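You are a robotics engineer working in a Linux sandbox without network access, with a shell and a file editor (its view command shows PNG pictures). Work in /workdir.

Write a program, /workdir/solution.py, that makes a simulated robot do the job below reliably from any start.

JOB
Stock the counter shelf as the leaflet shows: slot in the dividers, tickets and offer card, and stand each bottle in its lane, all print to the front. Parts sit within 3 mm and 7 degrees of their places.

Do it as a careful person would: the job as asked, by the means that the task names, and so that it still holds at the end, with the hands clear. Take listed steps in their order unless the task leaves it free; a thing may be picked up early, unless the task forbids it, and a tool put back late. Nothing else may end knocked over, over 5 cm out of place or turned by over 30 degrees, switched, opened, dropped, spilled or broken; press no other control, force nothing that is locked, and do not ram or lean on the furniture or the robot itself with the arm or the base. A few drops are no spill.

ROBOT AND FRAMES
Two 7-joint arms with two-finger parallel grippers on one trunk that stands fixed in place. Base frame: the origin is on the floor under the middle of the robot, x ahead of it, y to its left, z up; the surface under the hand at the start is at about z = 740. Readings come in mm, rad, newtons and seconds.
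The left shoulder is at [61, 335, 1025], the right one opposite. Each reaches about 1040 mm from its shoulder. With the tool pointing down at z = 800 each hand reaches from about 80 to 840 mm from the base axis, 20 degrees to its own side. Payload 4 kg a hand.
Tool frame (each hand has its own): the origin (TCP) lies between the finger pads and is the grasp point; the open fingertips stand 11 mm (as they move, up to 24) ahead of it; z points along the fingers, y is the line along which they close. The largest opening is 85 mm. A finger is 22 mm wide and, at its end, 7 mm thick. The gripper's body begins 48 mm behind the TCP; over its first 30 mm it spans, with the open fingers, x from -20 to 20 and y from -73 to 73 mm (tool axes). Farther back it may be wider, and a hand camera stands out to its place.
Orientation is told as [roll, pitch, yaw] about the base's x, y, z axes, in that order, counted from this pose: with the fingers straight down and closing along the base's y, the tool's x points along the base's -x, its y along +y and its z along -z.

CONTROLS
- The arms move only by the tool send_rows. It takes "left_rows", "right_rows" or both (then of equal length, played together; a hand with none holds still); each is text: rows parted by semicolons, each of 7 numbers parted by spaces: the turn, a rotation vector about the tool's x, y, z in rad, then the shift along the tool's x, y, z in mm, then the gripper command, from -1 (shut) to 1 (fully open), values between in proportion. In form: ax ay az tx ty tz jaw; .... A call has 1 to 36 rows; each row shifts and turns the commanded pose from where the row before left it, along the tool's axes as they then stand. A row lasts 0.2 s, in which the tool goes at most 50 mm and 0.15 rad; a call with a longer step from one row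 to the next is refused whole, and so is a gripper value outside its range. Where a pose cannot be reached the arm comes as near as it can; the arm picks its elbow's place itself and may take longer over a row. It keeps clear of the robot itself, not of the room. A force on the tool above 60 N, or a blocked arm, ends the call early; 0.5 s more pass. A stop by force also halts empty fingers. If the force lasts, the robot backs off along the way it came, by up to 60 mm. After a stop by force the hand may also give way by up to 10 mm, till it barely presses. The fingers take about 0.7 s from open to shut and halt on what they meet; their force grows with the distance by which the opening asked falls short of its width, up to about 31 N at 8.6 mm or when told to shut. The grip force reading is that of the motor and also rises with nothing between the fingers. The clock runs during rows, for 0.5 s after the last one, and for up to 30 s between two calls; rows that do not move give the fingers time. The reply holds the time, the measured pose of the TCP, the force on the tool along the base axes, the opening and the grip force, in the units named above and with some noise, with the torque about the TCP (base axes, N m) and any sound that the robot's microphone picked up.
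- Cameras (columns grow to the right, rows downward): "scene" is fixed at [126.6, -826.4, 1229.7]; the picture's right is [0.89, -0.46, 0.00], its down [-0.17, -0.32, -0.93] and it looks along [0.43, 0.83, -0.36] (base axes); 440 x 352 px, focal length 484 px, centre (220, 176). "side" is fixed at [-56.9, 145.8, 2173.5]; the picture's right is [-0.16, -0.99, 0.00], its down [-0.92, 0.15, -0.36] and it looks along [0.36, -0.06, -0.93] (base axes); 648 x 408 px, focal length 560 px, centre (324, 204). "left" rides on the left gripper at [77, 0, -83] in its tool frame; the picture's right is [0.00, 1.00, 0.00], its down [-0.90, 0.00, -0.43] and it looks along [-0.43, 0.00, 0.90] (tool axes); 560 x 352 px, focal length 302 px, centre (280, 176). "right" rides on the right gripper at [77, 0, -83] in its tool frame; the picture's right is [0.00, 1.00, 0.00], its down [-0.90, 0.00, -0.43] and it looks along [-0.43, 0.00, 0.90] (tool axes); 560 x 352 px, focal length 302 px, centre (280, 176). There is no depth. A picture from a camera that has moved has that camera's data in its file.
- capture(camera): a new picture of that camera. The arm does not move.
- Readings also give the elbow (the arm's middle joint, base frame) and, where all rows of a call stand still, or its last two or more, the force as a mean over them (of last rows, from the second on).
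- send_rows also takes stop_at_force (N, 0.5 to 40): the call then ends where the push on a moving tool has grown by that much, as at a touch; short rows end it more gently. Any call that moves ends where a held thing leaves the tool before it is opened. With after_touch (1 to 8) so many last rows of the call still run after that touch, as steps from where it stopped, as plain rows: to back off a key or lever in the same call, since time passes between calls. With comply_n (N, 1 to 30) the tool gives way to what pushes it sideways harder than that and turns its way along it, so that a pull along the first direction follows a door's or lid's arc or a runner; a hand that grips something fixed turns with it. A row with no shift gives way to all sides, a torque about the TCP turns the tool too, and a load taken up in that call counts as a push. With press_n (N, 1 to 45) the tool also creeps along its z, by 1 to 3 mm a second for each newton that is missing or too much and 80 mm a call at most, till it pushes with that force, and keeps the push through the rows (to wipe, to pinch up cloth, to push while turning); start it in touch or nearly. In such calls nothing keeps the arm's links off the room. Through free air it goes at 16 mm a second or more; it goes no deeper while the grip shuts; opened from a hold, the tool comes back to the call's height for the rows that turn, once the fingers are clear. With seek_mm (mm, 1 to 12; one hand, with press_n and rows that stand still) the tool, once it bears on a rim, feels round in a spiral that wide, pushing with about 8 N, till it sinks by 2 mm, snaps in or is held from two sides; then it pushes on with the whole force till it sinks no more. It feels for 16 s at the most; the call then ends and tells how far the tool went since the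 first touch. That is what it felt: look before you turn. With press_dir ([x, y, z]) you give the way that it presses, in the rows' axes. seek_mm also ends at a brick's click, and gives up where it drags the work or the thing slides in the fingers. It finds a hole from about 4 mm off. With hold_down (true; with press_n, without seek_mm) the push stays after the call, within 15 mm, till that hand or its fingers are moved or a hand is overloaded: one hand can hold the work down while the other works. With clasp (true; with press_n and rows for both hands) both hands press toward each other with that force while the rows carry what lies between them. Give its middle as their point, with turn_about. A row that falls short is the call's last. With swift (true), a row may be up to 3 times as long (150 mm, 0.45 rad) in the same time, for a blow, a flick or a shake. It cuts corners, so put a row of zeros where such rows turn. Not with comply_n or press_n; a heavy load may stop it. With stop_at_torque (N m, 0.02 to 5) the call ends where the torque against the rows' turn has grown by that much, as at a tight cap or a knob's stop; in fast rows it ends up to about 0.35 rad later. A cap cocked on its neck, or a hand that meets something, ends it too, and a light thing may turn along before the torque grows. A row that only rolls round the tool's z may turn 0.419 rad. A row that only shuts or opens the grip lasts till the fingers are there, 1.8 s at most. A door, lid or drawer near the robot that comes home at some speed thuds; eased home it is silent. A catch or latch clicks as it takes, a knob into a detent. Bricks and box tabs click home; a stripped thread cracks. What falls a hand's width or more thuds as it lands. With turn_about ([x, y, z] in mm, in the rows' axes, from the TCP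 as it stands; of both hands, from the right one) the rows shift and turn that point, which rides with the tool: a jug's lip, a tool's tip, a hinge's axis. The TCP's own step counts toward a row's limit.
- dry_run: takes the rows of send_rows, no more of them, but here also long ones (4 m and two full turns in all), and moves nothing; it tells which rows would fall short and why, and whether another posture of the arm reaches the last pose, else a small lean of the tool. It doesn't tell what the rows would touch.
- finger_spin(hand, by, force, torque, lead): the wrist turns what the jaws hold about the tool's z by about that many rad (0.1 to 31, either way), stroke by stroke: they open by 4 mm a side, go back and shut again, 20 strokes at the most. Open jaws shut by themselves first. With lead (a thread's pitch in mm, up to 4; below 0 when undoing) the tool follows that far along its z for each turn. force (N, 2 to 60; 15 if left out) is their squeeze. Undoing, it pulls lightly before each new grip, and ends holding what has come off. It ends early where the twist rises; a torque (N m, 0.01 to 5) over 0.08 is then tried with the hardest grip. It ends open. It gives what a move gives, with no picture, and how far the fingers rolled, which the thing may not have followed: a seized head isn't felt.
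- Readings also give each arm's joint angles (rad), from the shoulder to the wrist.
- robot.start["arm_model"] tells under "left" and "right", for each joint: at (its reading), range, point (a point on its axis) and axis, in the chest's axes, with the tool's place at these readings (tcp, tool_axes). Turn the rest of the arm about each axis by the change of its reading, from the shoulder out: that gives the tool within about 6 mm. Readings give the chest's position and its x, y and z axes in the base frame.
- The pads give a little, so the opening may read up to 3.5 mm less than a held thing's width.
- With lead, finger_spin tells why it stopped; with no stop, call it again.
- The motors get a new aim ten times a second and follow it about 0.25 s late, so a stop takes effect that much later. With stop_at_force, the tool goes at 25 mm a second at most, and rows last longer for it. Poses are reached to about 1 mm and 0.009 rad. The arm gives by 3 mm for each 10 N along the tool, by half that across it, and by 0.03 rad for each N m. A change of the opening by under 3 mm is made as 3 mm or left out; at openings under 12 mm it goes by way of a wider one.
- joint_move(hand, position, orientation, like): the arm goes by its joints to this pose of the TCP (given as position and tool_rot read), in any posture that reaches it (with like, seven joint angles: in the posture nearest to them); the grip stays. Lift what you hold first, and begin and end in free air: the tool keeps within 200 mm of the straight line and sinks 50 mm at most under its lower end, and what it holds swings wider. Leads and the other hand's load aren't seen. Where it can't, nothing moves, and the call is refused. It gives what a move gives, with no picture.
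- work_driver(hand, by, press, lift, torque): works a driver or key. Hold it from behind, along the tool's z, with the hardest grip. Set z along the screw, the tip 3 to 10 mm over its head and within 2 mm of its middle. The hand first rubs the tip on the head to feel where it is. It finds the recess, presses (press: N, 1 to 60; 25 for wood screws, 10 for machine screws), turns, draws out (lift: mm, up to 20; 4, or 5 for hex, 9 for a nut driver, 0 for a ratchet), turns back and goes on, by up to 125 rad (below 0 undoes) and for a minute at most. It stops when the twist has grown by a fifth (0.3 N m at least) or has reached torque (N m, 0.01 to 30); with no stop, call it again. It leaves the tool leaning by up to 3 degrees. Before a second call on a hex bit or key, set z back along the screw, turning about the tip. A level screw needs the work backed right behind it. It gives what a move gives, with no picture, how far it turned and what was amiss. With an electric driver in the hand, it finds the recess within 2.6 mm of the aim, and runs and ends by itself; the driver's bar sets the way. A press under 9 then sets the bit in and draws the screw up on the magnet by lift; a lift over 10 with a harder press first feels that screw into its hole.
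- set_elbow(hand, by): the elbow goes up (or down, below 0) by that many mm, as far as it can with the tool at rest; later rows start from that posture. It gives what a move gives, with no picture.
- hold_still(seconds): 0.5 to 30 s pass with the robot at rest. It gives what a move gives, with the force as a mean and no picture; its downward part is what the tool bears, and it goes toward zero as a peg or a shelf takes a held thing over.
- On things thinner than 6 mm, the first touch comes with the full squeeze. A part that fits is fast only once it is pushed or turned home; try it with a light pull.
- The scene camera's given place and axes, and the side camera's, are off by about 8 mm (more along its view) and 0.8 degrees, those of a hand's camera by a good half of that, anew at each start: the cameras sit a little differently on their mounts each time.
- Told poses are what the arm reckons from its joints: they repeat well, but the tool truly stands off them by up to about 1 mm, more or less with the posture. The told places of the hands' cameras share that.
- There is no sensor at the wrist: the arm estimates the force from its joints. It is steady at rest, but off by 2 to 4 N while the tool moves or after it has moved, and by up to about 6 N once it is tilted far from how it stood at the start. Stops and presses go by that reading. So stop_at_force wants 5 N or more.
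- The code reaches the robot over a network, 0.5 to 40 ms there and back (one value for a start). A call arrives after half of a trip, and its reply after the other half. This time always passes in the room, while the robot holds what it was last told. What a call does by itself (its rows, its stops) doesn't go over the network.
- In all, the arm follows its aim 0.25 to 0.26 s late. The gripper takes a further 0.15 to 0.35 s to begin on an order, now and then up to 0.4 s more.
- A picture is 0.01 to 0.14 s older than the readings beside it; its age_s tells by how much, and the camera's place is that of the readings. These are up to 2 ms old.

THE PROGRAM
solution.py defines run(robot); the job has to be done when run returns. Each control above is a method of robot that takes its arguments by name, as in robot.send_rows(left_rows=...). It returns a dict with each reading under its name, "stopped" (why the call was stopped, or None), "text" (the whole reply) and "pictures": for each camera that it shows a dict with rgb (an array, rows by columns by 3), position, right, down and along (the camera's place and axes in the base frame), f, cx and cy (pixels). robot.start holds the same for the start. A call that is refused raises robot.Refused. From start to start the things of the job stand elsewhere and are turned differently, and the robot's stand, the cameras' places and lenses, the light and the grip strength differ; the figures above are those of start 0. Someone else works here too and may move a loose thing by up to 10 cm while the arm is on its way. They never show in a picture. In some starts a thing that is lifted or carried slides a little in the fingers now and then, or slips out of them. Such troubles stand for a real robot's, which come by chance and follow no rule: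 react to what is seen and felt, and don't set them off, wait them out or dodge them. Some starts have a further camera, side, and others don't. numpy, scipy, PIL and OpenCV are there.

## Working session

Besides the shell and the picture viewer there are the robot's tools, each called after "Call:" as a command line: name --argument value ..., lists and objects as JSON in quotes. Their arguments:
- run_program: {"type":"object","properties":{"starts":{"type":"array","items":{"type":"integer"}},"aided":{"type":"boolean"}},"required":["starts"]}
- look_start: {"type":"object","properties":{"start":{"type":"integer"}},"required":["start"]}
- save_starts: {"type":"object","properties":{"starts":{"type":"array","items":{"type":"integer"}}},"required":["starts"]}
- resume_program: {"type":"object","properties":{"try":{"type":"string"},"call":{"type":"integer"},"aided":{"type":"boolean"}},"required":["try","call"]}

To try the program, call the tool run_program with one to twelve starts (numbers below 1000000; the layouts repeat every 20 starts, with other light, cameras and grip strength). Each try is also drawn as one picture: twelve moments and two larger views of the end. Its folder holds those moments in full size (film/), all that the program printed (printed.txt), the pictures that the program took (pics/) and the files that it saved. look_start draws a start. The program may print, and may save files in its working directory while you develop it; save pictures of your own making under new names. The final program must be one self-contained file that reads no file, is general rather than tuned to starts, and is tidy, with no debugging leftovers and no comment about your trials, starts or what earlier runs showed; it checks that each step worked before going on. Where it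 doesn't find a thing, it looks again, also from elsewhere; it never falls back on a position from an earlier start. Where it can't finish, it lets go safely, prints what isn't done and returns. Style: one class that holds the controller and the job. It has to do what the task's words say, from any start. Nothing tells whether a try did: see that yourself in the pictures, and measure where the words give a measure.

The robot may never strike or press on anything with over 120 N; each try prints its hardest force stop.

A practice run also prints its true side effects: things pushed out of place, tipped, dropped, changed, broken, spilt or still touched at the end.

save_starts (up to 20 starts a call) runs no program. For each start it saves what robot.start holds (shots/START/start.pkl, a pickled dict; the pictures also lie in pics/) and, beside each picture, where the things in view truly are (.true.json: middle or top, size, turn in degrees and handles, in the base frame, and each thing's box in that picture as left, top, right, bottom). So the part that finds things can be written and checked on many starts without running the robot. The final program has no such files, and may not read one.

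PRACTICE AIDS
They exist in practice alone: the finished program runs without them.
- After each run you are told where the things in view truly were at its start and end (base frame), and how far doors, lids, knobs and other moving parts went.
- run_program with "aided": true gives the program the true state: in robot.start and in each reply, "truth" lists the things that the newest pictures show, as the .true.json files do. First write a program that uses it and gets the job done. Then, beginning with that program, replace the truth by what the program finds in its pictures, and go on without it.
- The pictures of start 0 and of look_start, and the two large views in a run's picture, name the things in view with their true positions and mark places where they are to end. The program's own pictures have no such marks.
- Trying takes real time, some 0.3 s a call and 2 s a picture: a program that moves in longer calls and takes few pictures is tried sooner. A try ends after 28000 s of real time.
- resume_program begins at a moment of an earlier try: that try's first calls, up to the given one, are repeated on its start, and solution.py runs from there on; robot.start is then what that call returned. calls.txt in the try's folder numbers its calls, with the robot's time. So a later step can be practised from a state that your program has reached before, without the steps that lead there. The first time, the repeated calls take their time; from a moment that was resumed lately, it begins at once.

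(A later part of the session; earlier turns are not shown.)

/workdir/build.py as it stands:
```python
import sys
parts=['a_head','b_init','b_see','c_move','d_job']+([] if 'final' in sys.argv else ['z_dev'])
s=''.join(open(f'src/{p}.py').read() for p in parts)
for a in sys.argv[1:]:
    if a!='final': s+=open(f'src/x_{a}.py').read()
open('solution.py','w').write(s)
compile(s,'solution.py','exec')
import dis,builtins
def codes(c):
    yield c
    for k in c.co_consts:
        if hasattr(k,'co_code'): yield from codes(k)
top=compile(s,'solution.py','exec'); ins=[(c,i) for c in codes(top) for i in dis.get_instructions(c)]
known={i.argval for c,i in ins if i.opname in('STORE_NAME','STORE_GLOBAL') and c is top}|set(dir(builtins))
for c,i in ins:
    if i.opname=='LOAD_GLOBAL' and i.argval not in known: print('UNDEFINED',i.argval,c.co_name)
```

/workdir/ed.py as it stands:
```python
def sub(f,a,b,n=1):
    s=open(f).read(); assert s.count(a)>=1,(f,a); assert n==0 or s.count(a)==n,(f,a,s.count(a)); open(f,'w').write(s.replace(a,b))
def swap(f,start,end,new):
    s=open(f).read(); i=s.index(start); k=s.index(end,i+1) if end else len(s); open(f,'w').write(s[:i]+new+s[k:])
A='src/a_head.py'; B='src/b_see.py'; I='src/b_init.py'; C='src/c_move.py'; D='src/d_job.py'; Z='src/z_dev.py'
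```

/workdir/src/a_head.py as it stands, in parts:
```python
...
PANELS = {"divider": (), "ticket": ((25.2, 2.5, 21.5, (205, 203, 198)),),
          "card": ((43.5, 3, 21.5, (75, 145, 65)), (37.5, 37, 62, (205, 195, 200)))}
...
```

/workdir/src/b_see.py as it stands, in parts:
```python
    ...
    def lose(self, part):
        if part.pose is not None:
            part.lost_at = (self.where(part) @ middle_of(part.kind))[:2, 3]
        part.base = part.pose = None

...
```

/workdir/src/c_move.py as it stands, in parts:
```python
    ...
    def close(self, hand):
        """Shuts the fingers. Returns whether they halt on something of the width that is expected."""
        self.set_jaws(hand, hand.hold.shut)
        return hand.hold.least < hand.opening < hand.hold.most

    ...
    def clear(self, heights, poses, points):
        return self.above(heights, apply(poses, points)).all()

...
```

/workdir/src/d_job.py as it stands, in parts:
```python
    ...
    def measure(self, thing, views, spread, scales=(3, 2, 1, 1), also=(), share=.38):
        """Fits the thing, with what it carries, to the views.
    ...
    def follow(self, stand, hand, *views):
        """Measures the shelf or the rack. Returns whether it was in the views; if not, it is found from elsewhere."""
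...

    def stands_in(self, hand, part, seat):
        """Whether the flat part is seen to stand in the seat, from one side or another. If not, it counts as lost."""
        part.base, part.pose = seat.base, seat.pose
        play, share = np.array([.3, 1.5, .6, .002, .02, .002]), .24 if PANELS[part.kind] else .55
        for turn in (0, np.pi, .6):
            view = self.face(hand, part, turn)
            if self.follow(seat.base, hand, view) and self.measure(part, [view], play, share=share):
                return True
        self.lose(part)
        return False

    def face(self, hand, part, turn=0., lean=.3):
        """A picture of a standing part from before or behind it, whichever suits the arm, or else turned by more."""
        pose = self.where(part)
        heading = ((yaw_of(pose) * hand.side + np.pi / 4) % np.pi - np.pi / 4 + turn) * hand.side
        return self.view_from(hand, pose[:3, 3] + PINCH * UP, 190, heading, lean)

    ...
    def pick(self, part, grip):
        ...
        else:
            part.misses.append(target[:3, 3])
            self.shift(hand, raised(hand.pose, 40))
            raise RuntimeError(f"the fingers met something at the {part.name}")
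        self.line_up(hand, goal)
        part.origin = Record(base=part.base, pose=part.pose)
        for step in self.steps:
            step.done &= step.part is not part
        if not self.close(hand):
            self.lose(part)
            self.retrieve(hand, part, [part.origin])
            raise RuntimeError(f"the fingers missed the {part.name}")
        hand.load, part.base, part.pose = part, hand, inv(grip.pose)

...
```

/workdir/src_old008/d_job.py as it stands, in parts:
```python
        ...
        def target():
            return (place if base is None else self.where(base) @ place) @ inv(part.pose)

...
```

```bash
cd /workdir && cat > /tmp/e.py <<'E'
from ed import *
swap(D,"    def stands_in(","    def face(",'''    def stands_in(self, hand, part, seat):
        """Whether the flat part is seen to stand in the seat, from more sides if need be. If not, it counts as lost."""
        part.base, part.pose, views = seat.base, seat.pose, []
        for turn in (0, np.pi, .6):
            views.append(self.face(hand, part, turn))
            if not self.follow(seat.base, hand, *views):
                views.clear()
            elif self.measure(part, views, np.array([.3, 1.5, .6, .002, .02, .002]), share=.38 if PANELS[part.kind] else .55):
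                return True
        self.lose(part)
        return False

''')
sub(D,'''        if not self.close(hand):
            self.lose(part)
''','''        if not self.close(hand):
            part.misses.append(target[:3, 3])
            self.lose(part)
''')
E
PYTHONPATH=. python /tmp/e.py; python build.py; cat src/a_head.py
```

```text
"""Stocks the counter shelf: dividers, tickets, two rows of bottles and the offer card.

Every thing is a model of coloured convex solids. It is found in the hand cameras' pictures by
its colours and measured by its edges: before it is gripped, in the hand, and in its place.
Lengths are in mm, angles in rad and poses are 4 x 4 matrices. A thing's own x points to its
back, y to its left as seen from the front, and z up; a part's origin is where it is gripped.
"""
from collections import Counter
from contextlib import suppress
from functools import cache
from itertools import chain, islice, product
from types import SimpleNamespace as Record

import cv2
import numpy as np
from numpy.linalg import inv, norm
from scipy.linalg import eigvalsh
from scipy.ndimage import gaussian_filter1d, map_coordinates
from scipy.optimize import linear_sum_assignment
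from scipy.spatial import ConvexHull
from scipy.spatial.transform import Rotation

DEG = np.pi / 180
UP = np.array([0., 0., 1.])
TABLE = 740.
SIDES = {"left": 1, "right": -1}
DOWN = np.diag([-1., 1., -1., 1.])
UPPER_ARM, FOREARM, WRIST = 420.8, 314.4, 309.5
POSTURE = [-.8, .2, -.2, 1.5, 0., 1.5, 2.]
CAMERA, SIGHT = np.array([77., 0., -83.]), np.array([-.429, 0., .903])

# Colours of faces that look up, in a picture balanced on the table top.
TOP, SLATE, WHITE, GREY, BLACK = (190, 180, 160), (84, 93, 105), (230, 228, 222), (150, 150, 148), (35, 35, 35)
WOOD, GROOVE, CLEAR, LABEL, LIME = (122, 100, 76), (70, 57, 42), (200, 209, 213), (195, 207, 210), (195, 200, 60)
# Body, cap and label band of each product; its ticket has the body's colour.
PRODUCTS = {"blue": ((50, 78, 142), (222, 162, 52), (55, 60, 85)),
            "green": ((54, 128, 65), WHITE, (62, 78, 45)),
            "yellow": ((200, 167, 38), (64, 134, 94), (122, 96, 55)),
            "red": ((205, 82, 52), WHITE, (58, 85, 93))}

# The leaflet's plan, from left to right, and the shelf's measures.
LANES = ("blue", "green", "yellow", "red", "red")
PITCH, ROW, FLOOR, RAIL, POST, POST_TOP = 68.2, 20.6, 8., -66.1, 66.26, 174.
# Thickness, width and height of the flat parts, and their slots (x, y) in the rack.
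PLATES = {"divider": (3.15, 84.3, 56.), "ticket": (2.4, 55.5, 39.6), "card": (2.2, 94.5, 78.)}
SLOTS = {"divider": ((-38.1, 139.2), (0, 139.2), (-38.1, 37.2), (0, 37.2)),
         "ticket": ((-38.1, -65), (0, -65), (-38.1, -145.1), (0, -145.1), (38.1, -105)),
         "card": ((38.1, 88.3),)}
# Half width, distances from the top edge and colour of their printed panels; how far under that edge they are gripped.
PANELS = {"divider": (), "ticket": ((25.2, 2.5, 21.5, (205, 203, 198)),),
          "card": ((43.5, 3, 21.5, (75, 145, 65)), (37.5, 37, 62, (205, 195, 200)))}
PINCH = 10.
# Height, half depth and half width of the bottle's body; the heights of its label, waist and cap, and the cap's radius.
PROFILE = np.array([(0, 14.8, 26), (3, 16.4, 27.8), (25, 16.3, 27.7), (65, 15.6, 26.3), (100, 16.7, 27.3),
                    (112, 15.8, 25.9), (120, 15.3, 23.8), (124.5, 14.6, 19), (128, 12.6, 13.5)])
LABEL_MIDDLE, WAIST, CAP, CAP_RADIUS = 60., 65., 139., 12.8
# For each kind of part: how far its underside lies below its origin, how far over its place it is lined up,
# how deep it then goes between walls, and how early it may bear.
KINDS = {"divider": Record(drop=46, hover=54, depth=42, slack=30),
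         "ticket": Record(drop=29.6, hover=48, depth=11, slack=4),
         "card": Record(drop=68, hover=36, depth=13, slack=4),
         "bottle": Record(drop=CAP, hover=68, depth=56, slack=15)}
# The uncertainty of a part that may lie in any way.
ANYHOW = np.array([4, 4, 4, .15, .15, .15])


def frame(place=(0, 0, 0), turn=(0, 0, 0)):
    """The pose, or stack of poses, with this place and rotation vector."""
    place, turn = np.broadcast_arrays(np.asarray(place, float), np.asarray(turn, float))
    pose = np.zeros(place.shape[:-1] + (4, 4))
    pose[..., :3, :3] = Rotation.from_rotvec(turn.reshape(-1, 3).copy()).as_matrix().reshape(place.shape + (3,))
    pose[..., :3, 3], pose[..., 3, 3] = place, 1
    return pose


def apply(pose, points):
    return points @ np.swapaxes(pose[..., :3, :3], -1, -2) + pose[..., None, :3, 3]


def turn_of(pose):
    return Rotation.from_matrix(pose[:3, :3]).as_rotvec()


def yaw_of(pose):
    return np.arctan2(-pose[0, 1], pose[1, 1])


def unit(vectors):
    return vectors / (norm(vectors, axis=-1, keepdims=True) + 1e-9)


def raised(pose, by):
    return frame(by * UP) @ pose


def apart(one, two):
    """The distance and the angle between two poses."""
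    return norm(one[:3, 3] - two[:3, 3]), norm(turn_of(inv(one) @ two))


def between(start, end, step, long_way=False):
    """Poses along a straight line, slow at both ends, that turn about the vertical and tilt on the way."""
    quaternion = Rotation.from_matrix(end[:3, :3] @ start[:3, :3].T).as_quat(canonical=True)
    spin = 2 * np.arctan2(*quaternion[2:])
    tilt = turn_of(frame(turn=-spin * UP) @ end @ inv(start))
    if long_way and abs(spin) > 1e-3:
        spin -= 2 * np.pi * np.sign(spin)
    shift = end[:3, 3] - start[:3, 3]
    count = int(np.ceil(1.5 * max(norm(shift), 320 * np.hypot(spin, norm(tilt))) / step + 1e-6))
    progress = np.arange(1, count + 1)[:, None] / count
    progress = progress ** 2 * (3 - 2 * progress)
    poses = frame(turn=progress * spin * UP) @ frame(turn=progress * tilt) @ start
    poses[:, :3, 3] = start[:3, 3] + progress * shift
    return poses


def solid(points, colour):
    """The convex hull of the points: its planes, and its edges with the two faces beside each."""
    points = np.array(points, float)
    hull = ConvexHull(points)
    planes, face = np.unique(hull.equations.round(5), axis=0, return_inverse=True)
    face = face.ravel()
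    edges = np.array([(*np.delete(corners, k), face[i], face[other]) for i, corners in enumerate(hull.simplices)
                      for k, other in enumerate(hull.neighbors[i]) if face[i] < face[other]])
    sharp = (planes[edges[:, 2], :3] * planes[edges[:, 3], :3]).sum(1) < .6
    return Record(points=points, planes=planes, edges=edges[:, :2], faces=edges[:, 2:], sharp=sharp, colour=colour,
                  triangles=points[hull.simplices], normals=hull.equations[:, :3])


def box(xs, ys, zs, colour):
    return solid(list(product(xs, ys, zs)), colour)


def holder(x, y, heights, width, length, mouth, inner):
    """A white holder with a slot along y; the measures are half measures."""
    along, slot = (y - length, y + length), (x - 1.28, x + 1.28)
    solids = [box(slot, (y - inner, y + inner), (heights[0], heights[0] + 2), BLACK)]
    for side in (-1, 1):
        solids += [box((x + side * mouth, x + side * width), along, heights, WHITE),
                   box((x + side * 1.28, x + side * mouth), along, (heights[0], heights[1] - 1.2), GREY),
                   box(slot, (y + side * inner, y + side * length), heights, WHITE)]
    return solids


def shelf_solids():
    solids = [box((-73.8, 73.8), (-172.8, 172.8), (0, FLOOR), SLATE),
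              box((-46.3, -42.65), (-169.15, 169.15), (FLOOR, 25.7), SLATE),
              box((42.65, 46.3), (-169.15, 169.15), (FLOOR, 49.7), SLATE),
              box((62.8, 69.8), (-11.8, 11.8), (FLOOR, 156.8), SLATE),
              *holder(POST, 0, (156.8, POST_TOP), 5.6, 52.4, 2.9, 48.6)]
    for lane in range(-2, 3):
        solids += holder(RAIL, lane * PITCH, (FLOOR, 18.7), 4.46, 32, 2.53, 30.1)
    for side in (-1, 1):
        solids.append(box((-46.3, 46.3), (side * 169.15, side * 172.8), (FLOOR, 49.7), SLATE))
        for y in (np.arange(4) - 1.5) * PITCH:
            rib = y + side * 2.9, y + side * 4.5
            solids += [box((-42.65, -38.15), rib, (FLOOR, 25.9), SLATE), box((38.15, 42.65), rib, (FLOOR, 39.8), SLATE)]
    return solids


def rack_solids():
    solids = [box((-54.3, 50.2), (-191.2, 191.2), (0, FLOOR), WOOD)]
    for kind, width, length, top in (("divider", 5.2, 46.6, 20.5), ("ticket", 4.4, 32.5, 20.5), ("card", 4.4, 52.1, 31.5)):
        for x, y in SLOTS[kind]:
            along, slot = (y - length, y + length), PLATES[kind][0] / 2 + 1.4
            solids += [box((x + side * slot, x + side * width), along, (FLOOR, top), WOOD) for side in (-1, 1)]
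            solids.append(box((x - slot, x + slot), along, (FLOOR, top - 1.5), GROOVE))
    return solids


def plate_solids(kind, colour):
    """A divider with its round corners, or a ticket or card with the panels printed on its front."""
    thickness, width, height = PLATES[kind]
    radius = 4 if kind == "divider" else 0
    bends = {(radius * (1 - np.cos(a)), radius * (1 - np.sin(a))) for a in (0, np.pi / 4, np.pi / 2)}
    solids = [solid([(x * thickness / 2, y * (width / 2 - dy), PINCH - height / 2 + z * (height / 2 - dz))
                     for x, y, z in product((-1, 1), repeat=3) for dy, dz in bends], colour)]
    return solids + [box((-thickness / 2 - .15, 0), (-half, half), (PINCH - bottom, PINCH - top), ink)
                     for half, top, bottom, ink in PANELS[kind]]


def bottle_solids(body, cap, band):
    """The two halves of the waisted body, the cap, the plain back label and the banded front label."""
    def rings(heights, angles, swell=0.):
        depth, width = (np.interp(heights, PROFILE[:, 0], PROFILE[:, k]) + swell for k in (1, 2))
        x, y = (np.sign(wave) * abs(wave) ** .73 for wave in (np.cos(angles), np.sin(angles)))
        return [(d * a, w * b, z - CAP) for z, d, w in zip(heights, depth, width) for a, b in zip(x, y)]

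    around, label = (np.arange(24) + .5) * 15 * DEG, np.linspace(-53, 53, 9) * DEG
    return [solid(rings(PROFILE[:4, 0], around), body), solid(rings(PROFILE[3:, 0], around), body),
            solid([(CAP_RADIUS * np.cos(a), CAP_RADIUS * np.sin(a), z) for a in around for z in (-11, 11.2)], cap),
            solid(rings((24.5, 65), label, .3), WHITE), solid(rings((65, 97.9), label, .3), WHITE),
            *(solid(rings(heights, label + np.pi, .3), colour)
              for heights, colour in (((24.5, 35.4), band), ((35.4, 80.4), LABEL), ((80.4, 97.9), band)))]


def fingertip(opening):
    """How far the fingertips stand ahead of the TCP."""
    return np.sqrt(57.15 ** 2 - (opening / 2 - 4.9) ** 2) - 32


@cache
def hand_solids(opening):
    """The gripper with its camera, in the tool's frame."""
    half, tip = opening / 2, fingertip(opening)
    solids = [box((-38, 38), (-45, 45), (-78, -WRIST), BLACK), box((40, 104), (-25, 25), (-70, -125), BLACK)]
    for side, (width, section) in product((-1, 1), (
            (11, ((half, tip), (half + 7.5, tip), (half, tip - 38), (half + 14, tip - 38))),
            (14, ((half, tip - 36), (half + 15, tip - 34), (half + 32, tip - 46), (half + 32, tip - 60), (half, tip - 60))),
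            (20, ((half - 2, tip - 48), (half + 16, tip - 48), (half + 31, tip - 62), (half / 3 + 58, -80), (5, -80))))):
        solids.append(solid([(x, side * y, z) for x in (-width, width) for y, z in section], BLACK))
    return solids


def skin(solids, spacing):
    """Points all over the solids' surfaces, for collision checks."""
    points = []
    for a, b, c in np.concatenate([part.triangles for part in solids]):
        count = int(max(norm(b - a), norm(c - a), norm(c - b)) / spacing) + 1
        i, k = np.triu_indices(count + 1)
        points.append(a + (np.outer(i, b - a) + np.outer(count - k, c - a)) / count)
    points = np.concatenate([part.points for part in solids] + points)
    return points[np.unique((points * 1.4 / spacing).round(), axis=0, return_index=True)[1]]


@cache
def hand_skin(opening):
    solids = hand_solids(opening)
    return np.concatenate([skin(solids[:2], 22), skin(solids[2:], 9)])


def outside(solids, points, margin):
    """Whether all points are this far from the solids."""
    return all(((points @ part.planes[:, :3].T + part.planes[:, 3]).max(-1) > margin).all() for part in solids)


def vertices(thing):
    return np.concatenate([part.points for part in thing.solids])


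def lying(pose):
    return pose[2, 2] < .5


def make_hold(gap, width, poses, costs, shut=0.):
    """A way to hold a part: the opening before the grip, the one in it and the one asked for, and
    the tool's poses in the part's frame, each with a cost. The poses are given at the fingertips."""
    return Record(gap=gap, least=max(width - 5, shut + .8), most=width + 1.5, shut=shut, costs=costs,
                  poses=poses @ frame(-fingertip(width) * UP))


def upright_hold(gap, width, turns, leans, reaches=(9.5,), level=None):
    """Grips at a part's top, or else at this level, that turn about its z and lean from it by so many degrees.

    The hand's camera rides on top of a tool that leans forward.
    """
    turn, lean, reach = np.array(list(product(turns, leans, reaches))).T * [[DEG], [DEG], [1]]
    levels, costs = 8 * np.cos(lean) + 11 * abs(np.sin(lean)) - reach, lean ** 2 + .25 * np.sin(turn) ** 2 + (reach.max() - reach) / 50
    if level is not None:
        levels, costs = np.full(len(lean), level), np.cos(lean) ** 2 / 2 + abs(CAP + level - WAIST) / 150
    poses = frame(np.outer(levels, UP), np.outer(turn, UP)) @ frame(turn=np.outer(lean, (0, 1, 0))) @ DOWN @ frame(8 * UP)
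    return make_hold(gap, width, poses, costs)


def plate_hold(kind, axis, play):
    """Grips from all round that close across a flat part's thickness (axis 0), width (1) or height (2)."""
    half, span = np.array(PLATES[kind]) / 2, PLATES[kind][axis]
    spots = [np.linspace(4 - half[k], half[k] - 4, 11) if k not in (0, axis) else (0,) for k in range(3)]
    leans, skews, reaches = ((60, 75, 90, 105, 120), (-16, -8, 0, 8, 16), (1, 6)) if axis else (range(0, 180, 15), (0,), (0,))
    grid = np.array(list(product(*spots, np.add.outer(leans, (0, 180)).ravel() * DEG, np.array(skews) * DEG, (0, np.pi), reaches)))
    spot, (lean, skew, roll, reach) = grid[:, :3], grid[:, 3:].T
    poses = (frame(spot, np.pi / 2 * np.cross((0, 1, 0), np.eye(3)[axis])) @ frame(turn=np.outer(lean, (0, 1, 0)))
             @ frame(turn=np.outer(skew, (1, 0, 0))) @ frame(np.outer(reach + half[axis] * abs(skew), UP), np.outer(roll, UP)))
    if axis:
        costs = .4 + norm(spot / half, axis=1) ** 2 / 2 + 2 * np.cos(lean) ** 2 + 8 * skew ** 2 - reach / 25
        return make_hold(span + play, span, middle_of(kind) @ poses, costs + 1 / (1 + play), span - 5)
    depth = ((half + spot * np.sign(poses[:, :3, 2])) / (abs(poses[:, :3, 2]) + 1e-6)).min(1)
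    costs = ((depth - 18) / 16) ** 2 + (((spot / half) * poses[:, :3, 0]).sum(1)) ** 2 / 2
    keep = (depth > 7) & (depth < 28)
    return make_hold(round(span + play), span, middle_of(kind) @ poses[keep], costs[keep])


@cache
def holds_of(kind):
    """All the ways to hold a part; it is put in its place by the first."""
    if kind in PLATES:
        return [plate_hold(kind, axis, min(play, 85 - PLATES[kind][axis]))
                for axis, play in ((0, 12), (1, 9), (1, 2), (2, 9), (2, 2)) if PLATES[kind][axis] < 85]
    leans, around = (-110, -90, -70, -45, 45, 70, 80, 90, 110), range(0, 360, 15)
    return [upright_hold(40, 2 * CAP_RADIUS, around, np.arange(-1, 6) * 11.25),
            upright_hold(63, 55.3, (0, 180), leans, level=WAIST - CAP), upright_hold(44, 33.2, (90, 270), leans, level=WAIST - CAP),
            upright_hold(31, 2 * CAP_RADIUS, around, (60, 75, 90, 105), level=4.)]


@cache
def usual_hold(kind, flat):
    """The way to take a part from where it is kept, standing or flat."""
    if kind in PLATES:
        return upright_hold(15, PLATES[kind][0], (90, 270), np.arange(-1, 4) * 11.25, (22, 15, 9.5))
    return upright_hold(63, 55.3, (0, 180), (-45, 70, 80, 90), level=WAIST - CAP) if flat else holds_of(kind)[0]


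def middle_of(kind):
    return frame(((PINCH - KINDS[kind].drop) / 2 if kind in PLATES else LABEL_MIDDLE - CAP) * UP)


def postures():
    """How a bottle stands and how it lies, a little over the table."""
    return frame((CAP + 4) * UP), frame(20.5 * UP, (0, np.pi / 2, 0))


def flips(kind):
    """The turns after which a part has much the same outline."""
    turns = np.pi * np.array([0 * UP, UP, (1, 0, 0), (0, 1, 0)])
    return middle_of(kind) @ frame(turn=turns) @ inv(middle_of(kind))


def surface_spots(solids, count, rng):
    """Points on the open surface with their normals and colours; small patches get more than their share."""
    spots = []
    for part in solids:
        a, b, c = part.triangles.transpose(1, 0, 2)
        area = norm(np.cross(b - a, c - a), axis=1) / 2
        chosen = rng.choice(len(area), int(area.sum() / 8) + 1, p=area / area.sum())
        points = np.einsum("nk,nkd->nd", rng.dirichlet((1, 1, 1), len(chosen)), part.triangles[chosen])
        spots.append(np.c_[points, part.normals[chosen], np.tile(part.colour, (len(chosen), 1))])
    spots = np.concatenate(spots)
    for part, out in product(solids, (.1, 4)):
        spots = spots[((spots[:, :3] + out * spots[:, 3:6]) @ part.planes[:, :3].T + part.planes[:, 3]).max(1) > 0]
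    spots = spots[spots[:, 5] > -.5]
    _, group, sizes = np.unique(spots[:, 6:], axis=0, return_inverse=True, return_counts=True)
    share = sizes[group.ravel()] ** -.5
    return spots[rng.choice(len(spots), count, p=share / share.sum())]


def likeness(rgb, colour, latitude=0.):
    """From 0 to 1: how much each pixel looks like this colour, in light or in shade. Latitude allows for more of both."""
    total = rgb.sum(-1, keepdims=True) + 15
    tint = (np.array(colour, np.float32) + 5) / (sum(colour) + 15)
    off = (((rgb + 5) / total - tint) ** 2).sum(-1) / (.03 + (.2 + latitude / 3) * norm(tint - 1 / 3)) ** 2
    return np.exp(-.5 * (off + (np.maximum(abs(np.log(total[..., 0] / (.8 * sum(colour) + 15))) - latitude, 0) / .35) ** 2))


def resting(pose, shift, turn, rise=.7):
    """The uncertainty, along and about its own axes, of a thing that may have slid on the table."""
    upright = abs(pose[2, :3])
    level = np.sqrt(1.000001 - upright ** 2)
    return np.r_[np.hypot(shift * level, rise * upright), np.hypot(turn * upright, .0004 * level)]
```

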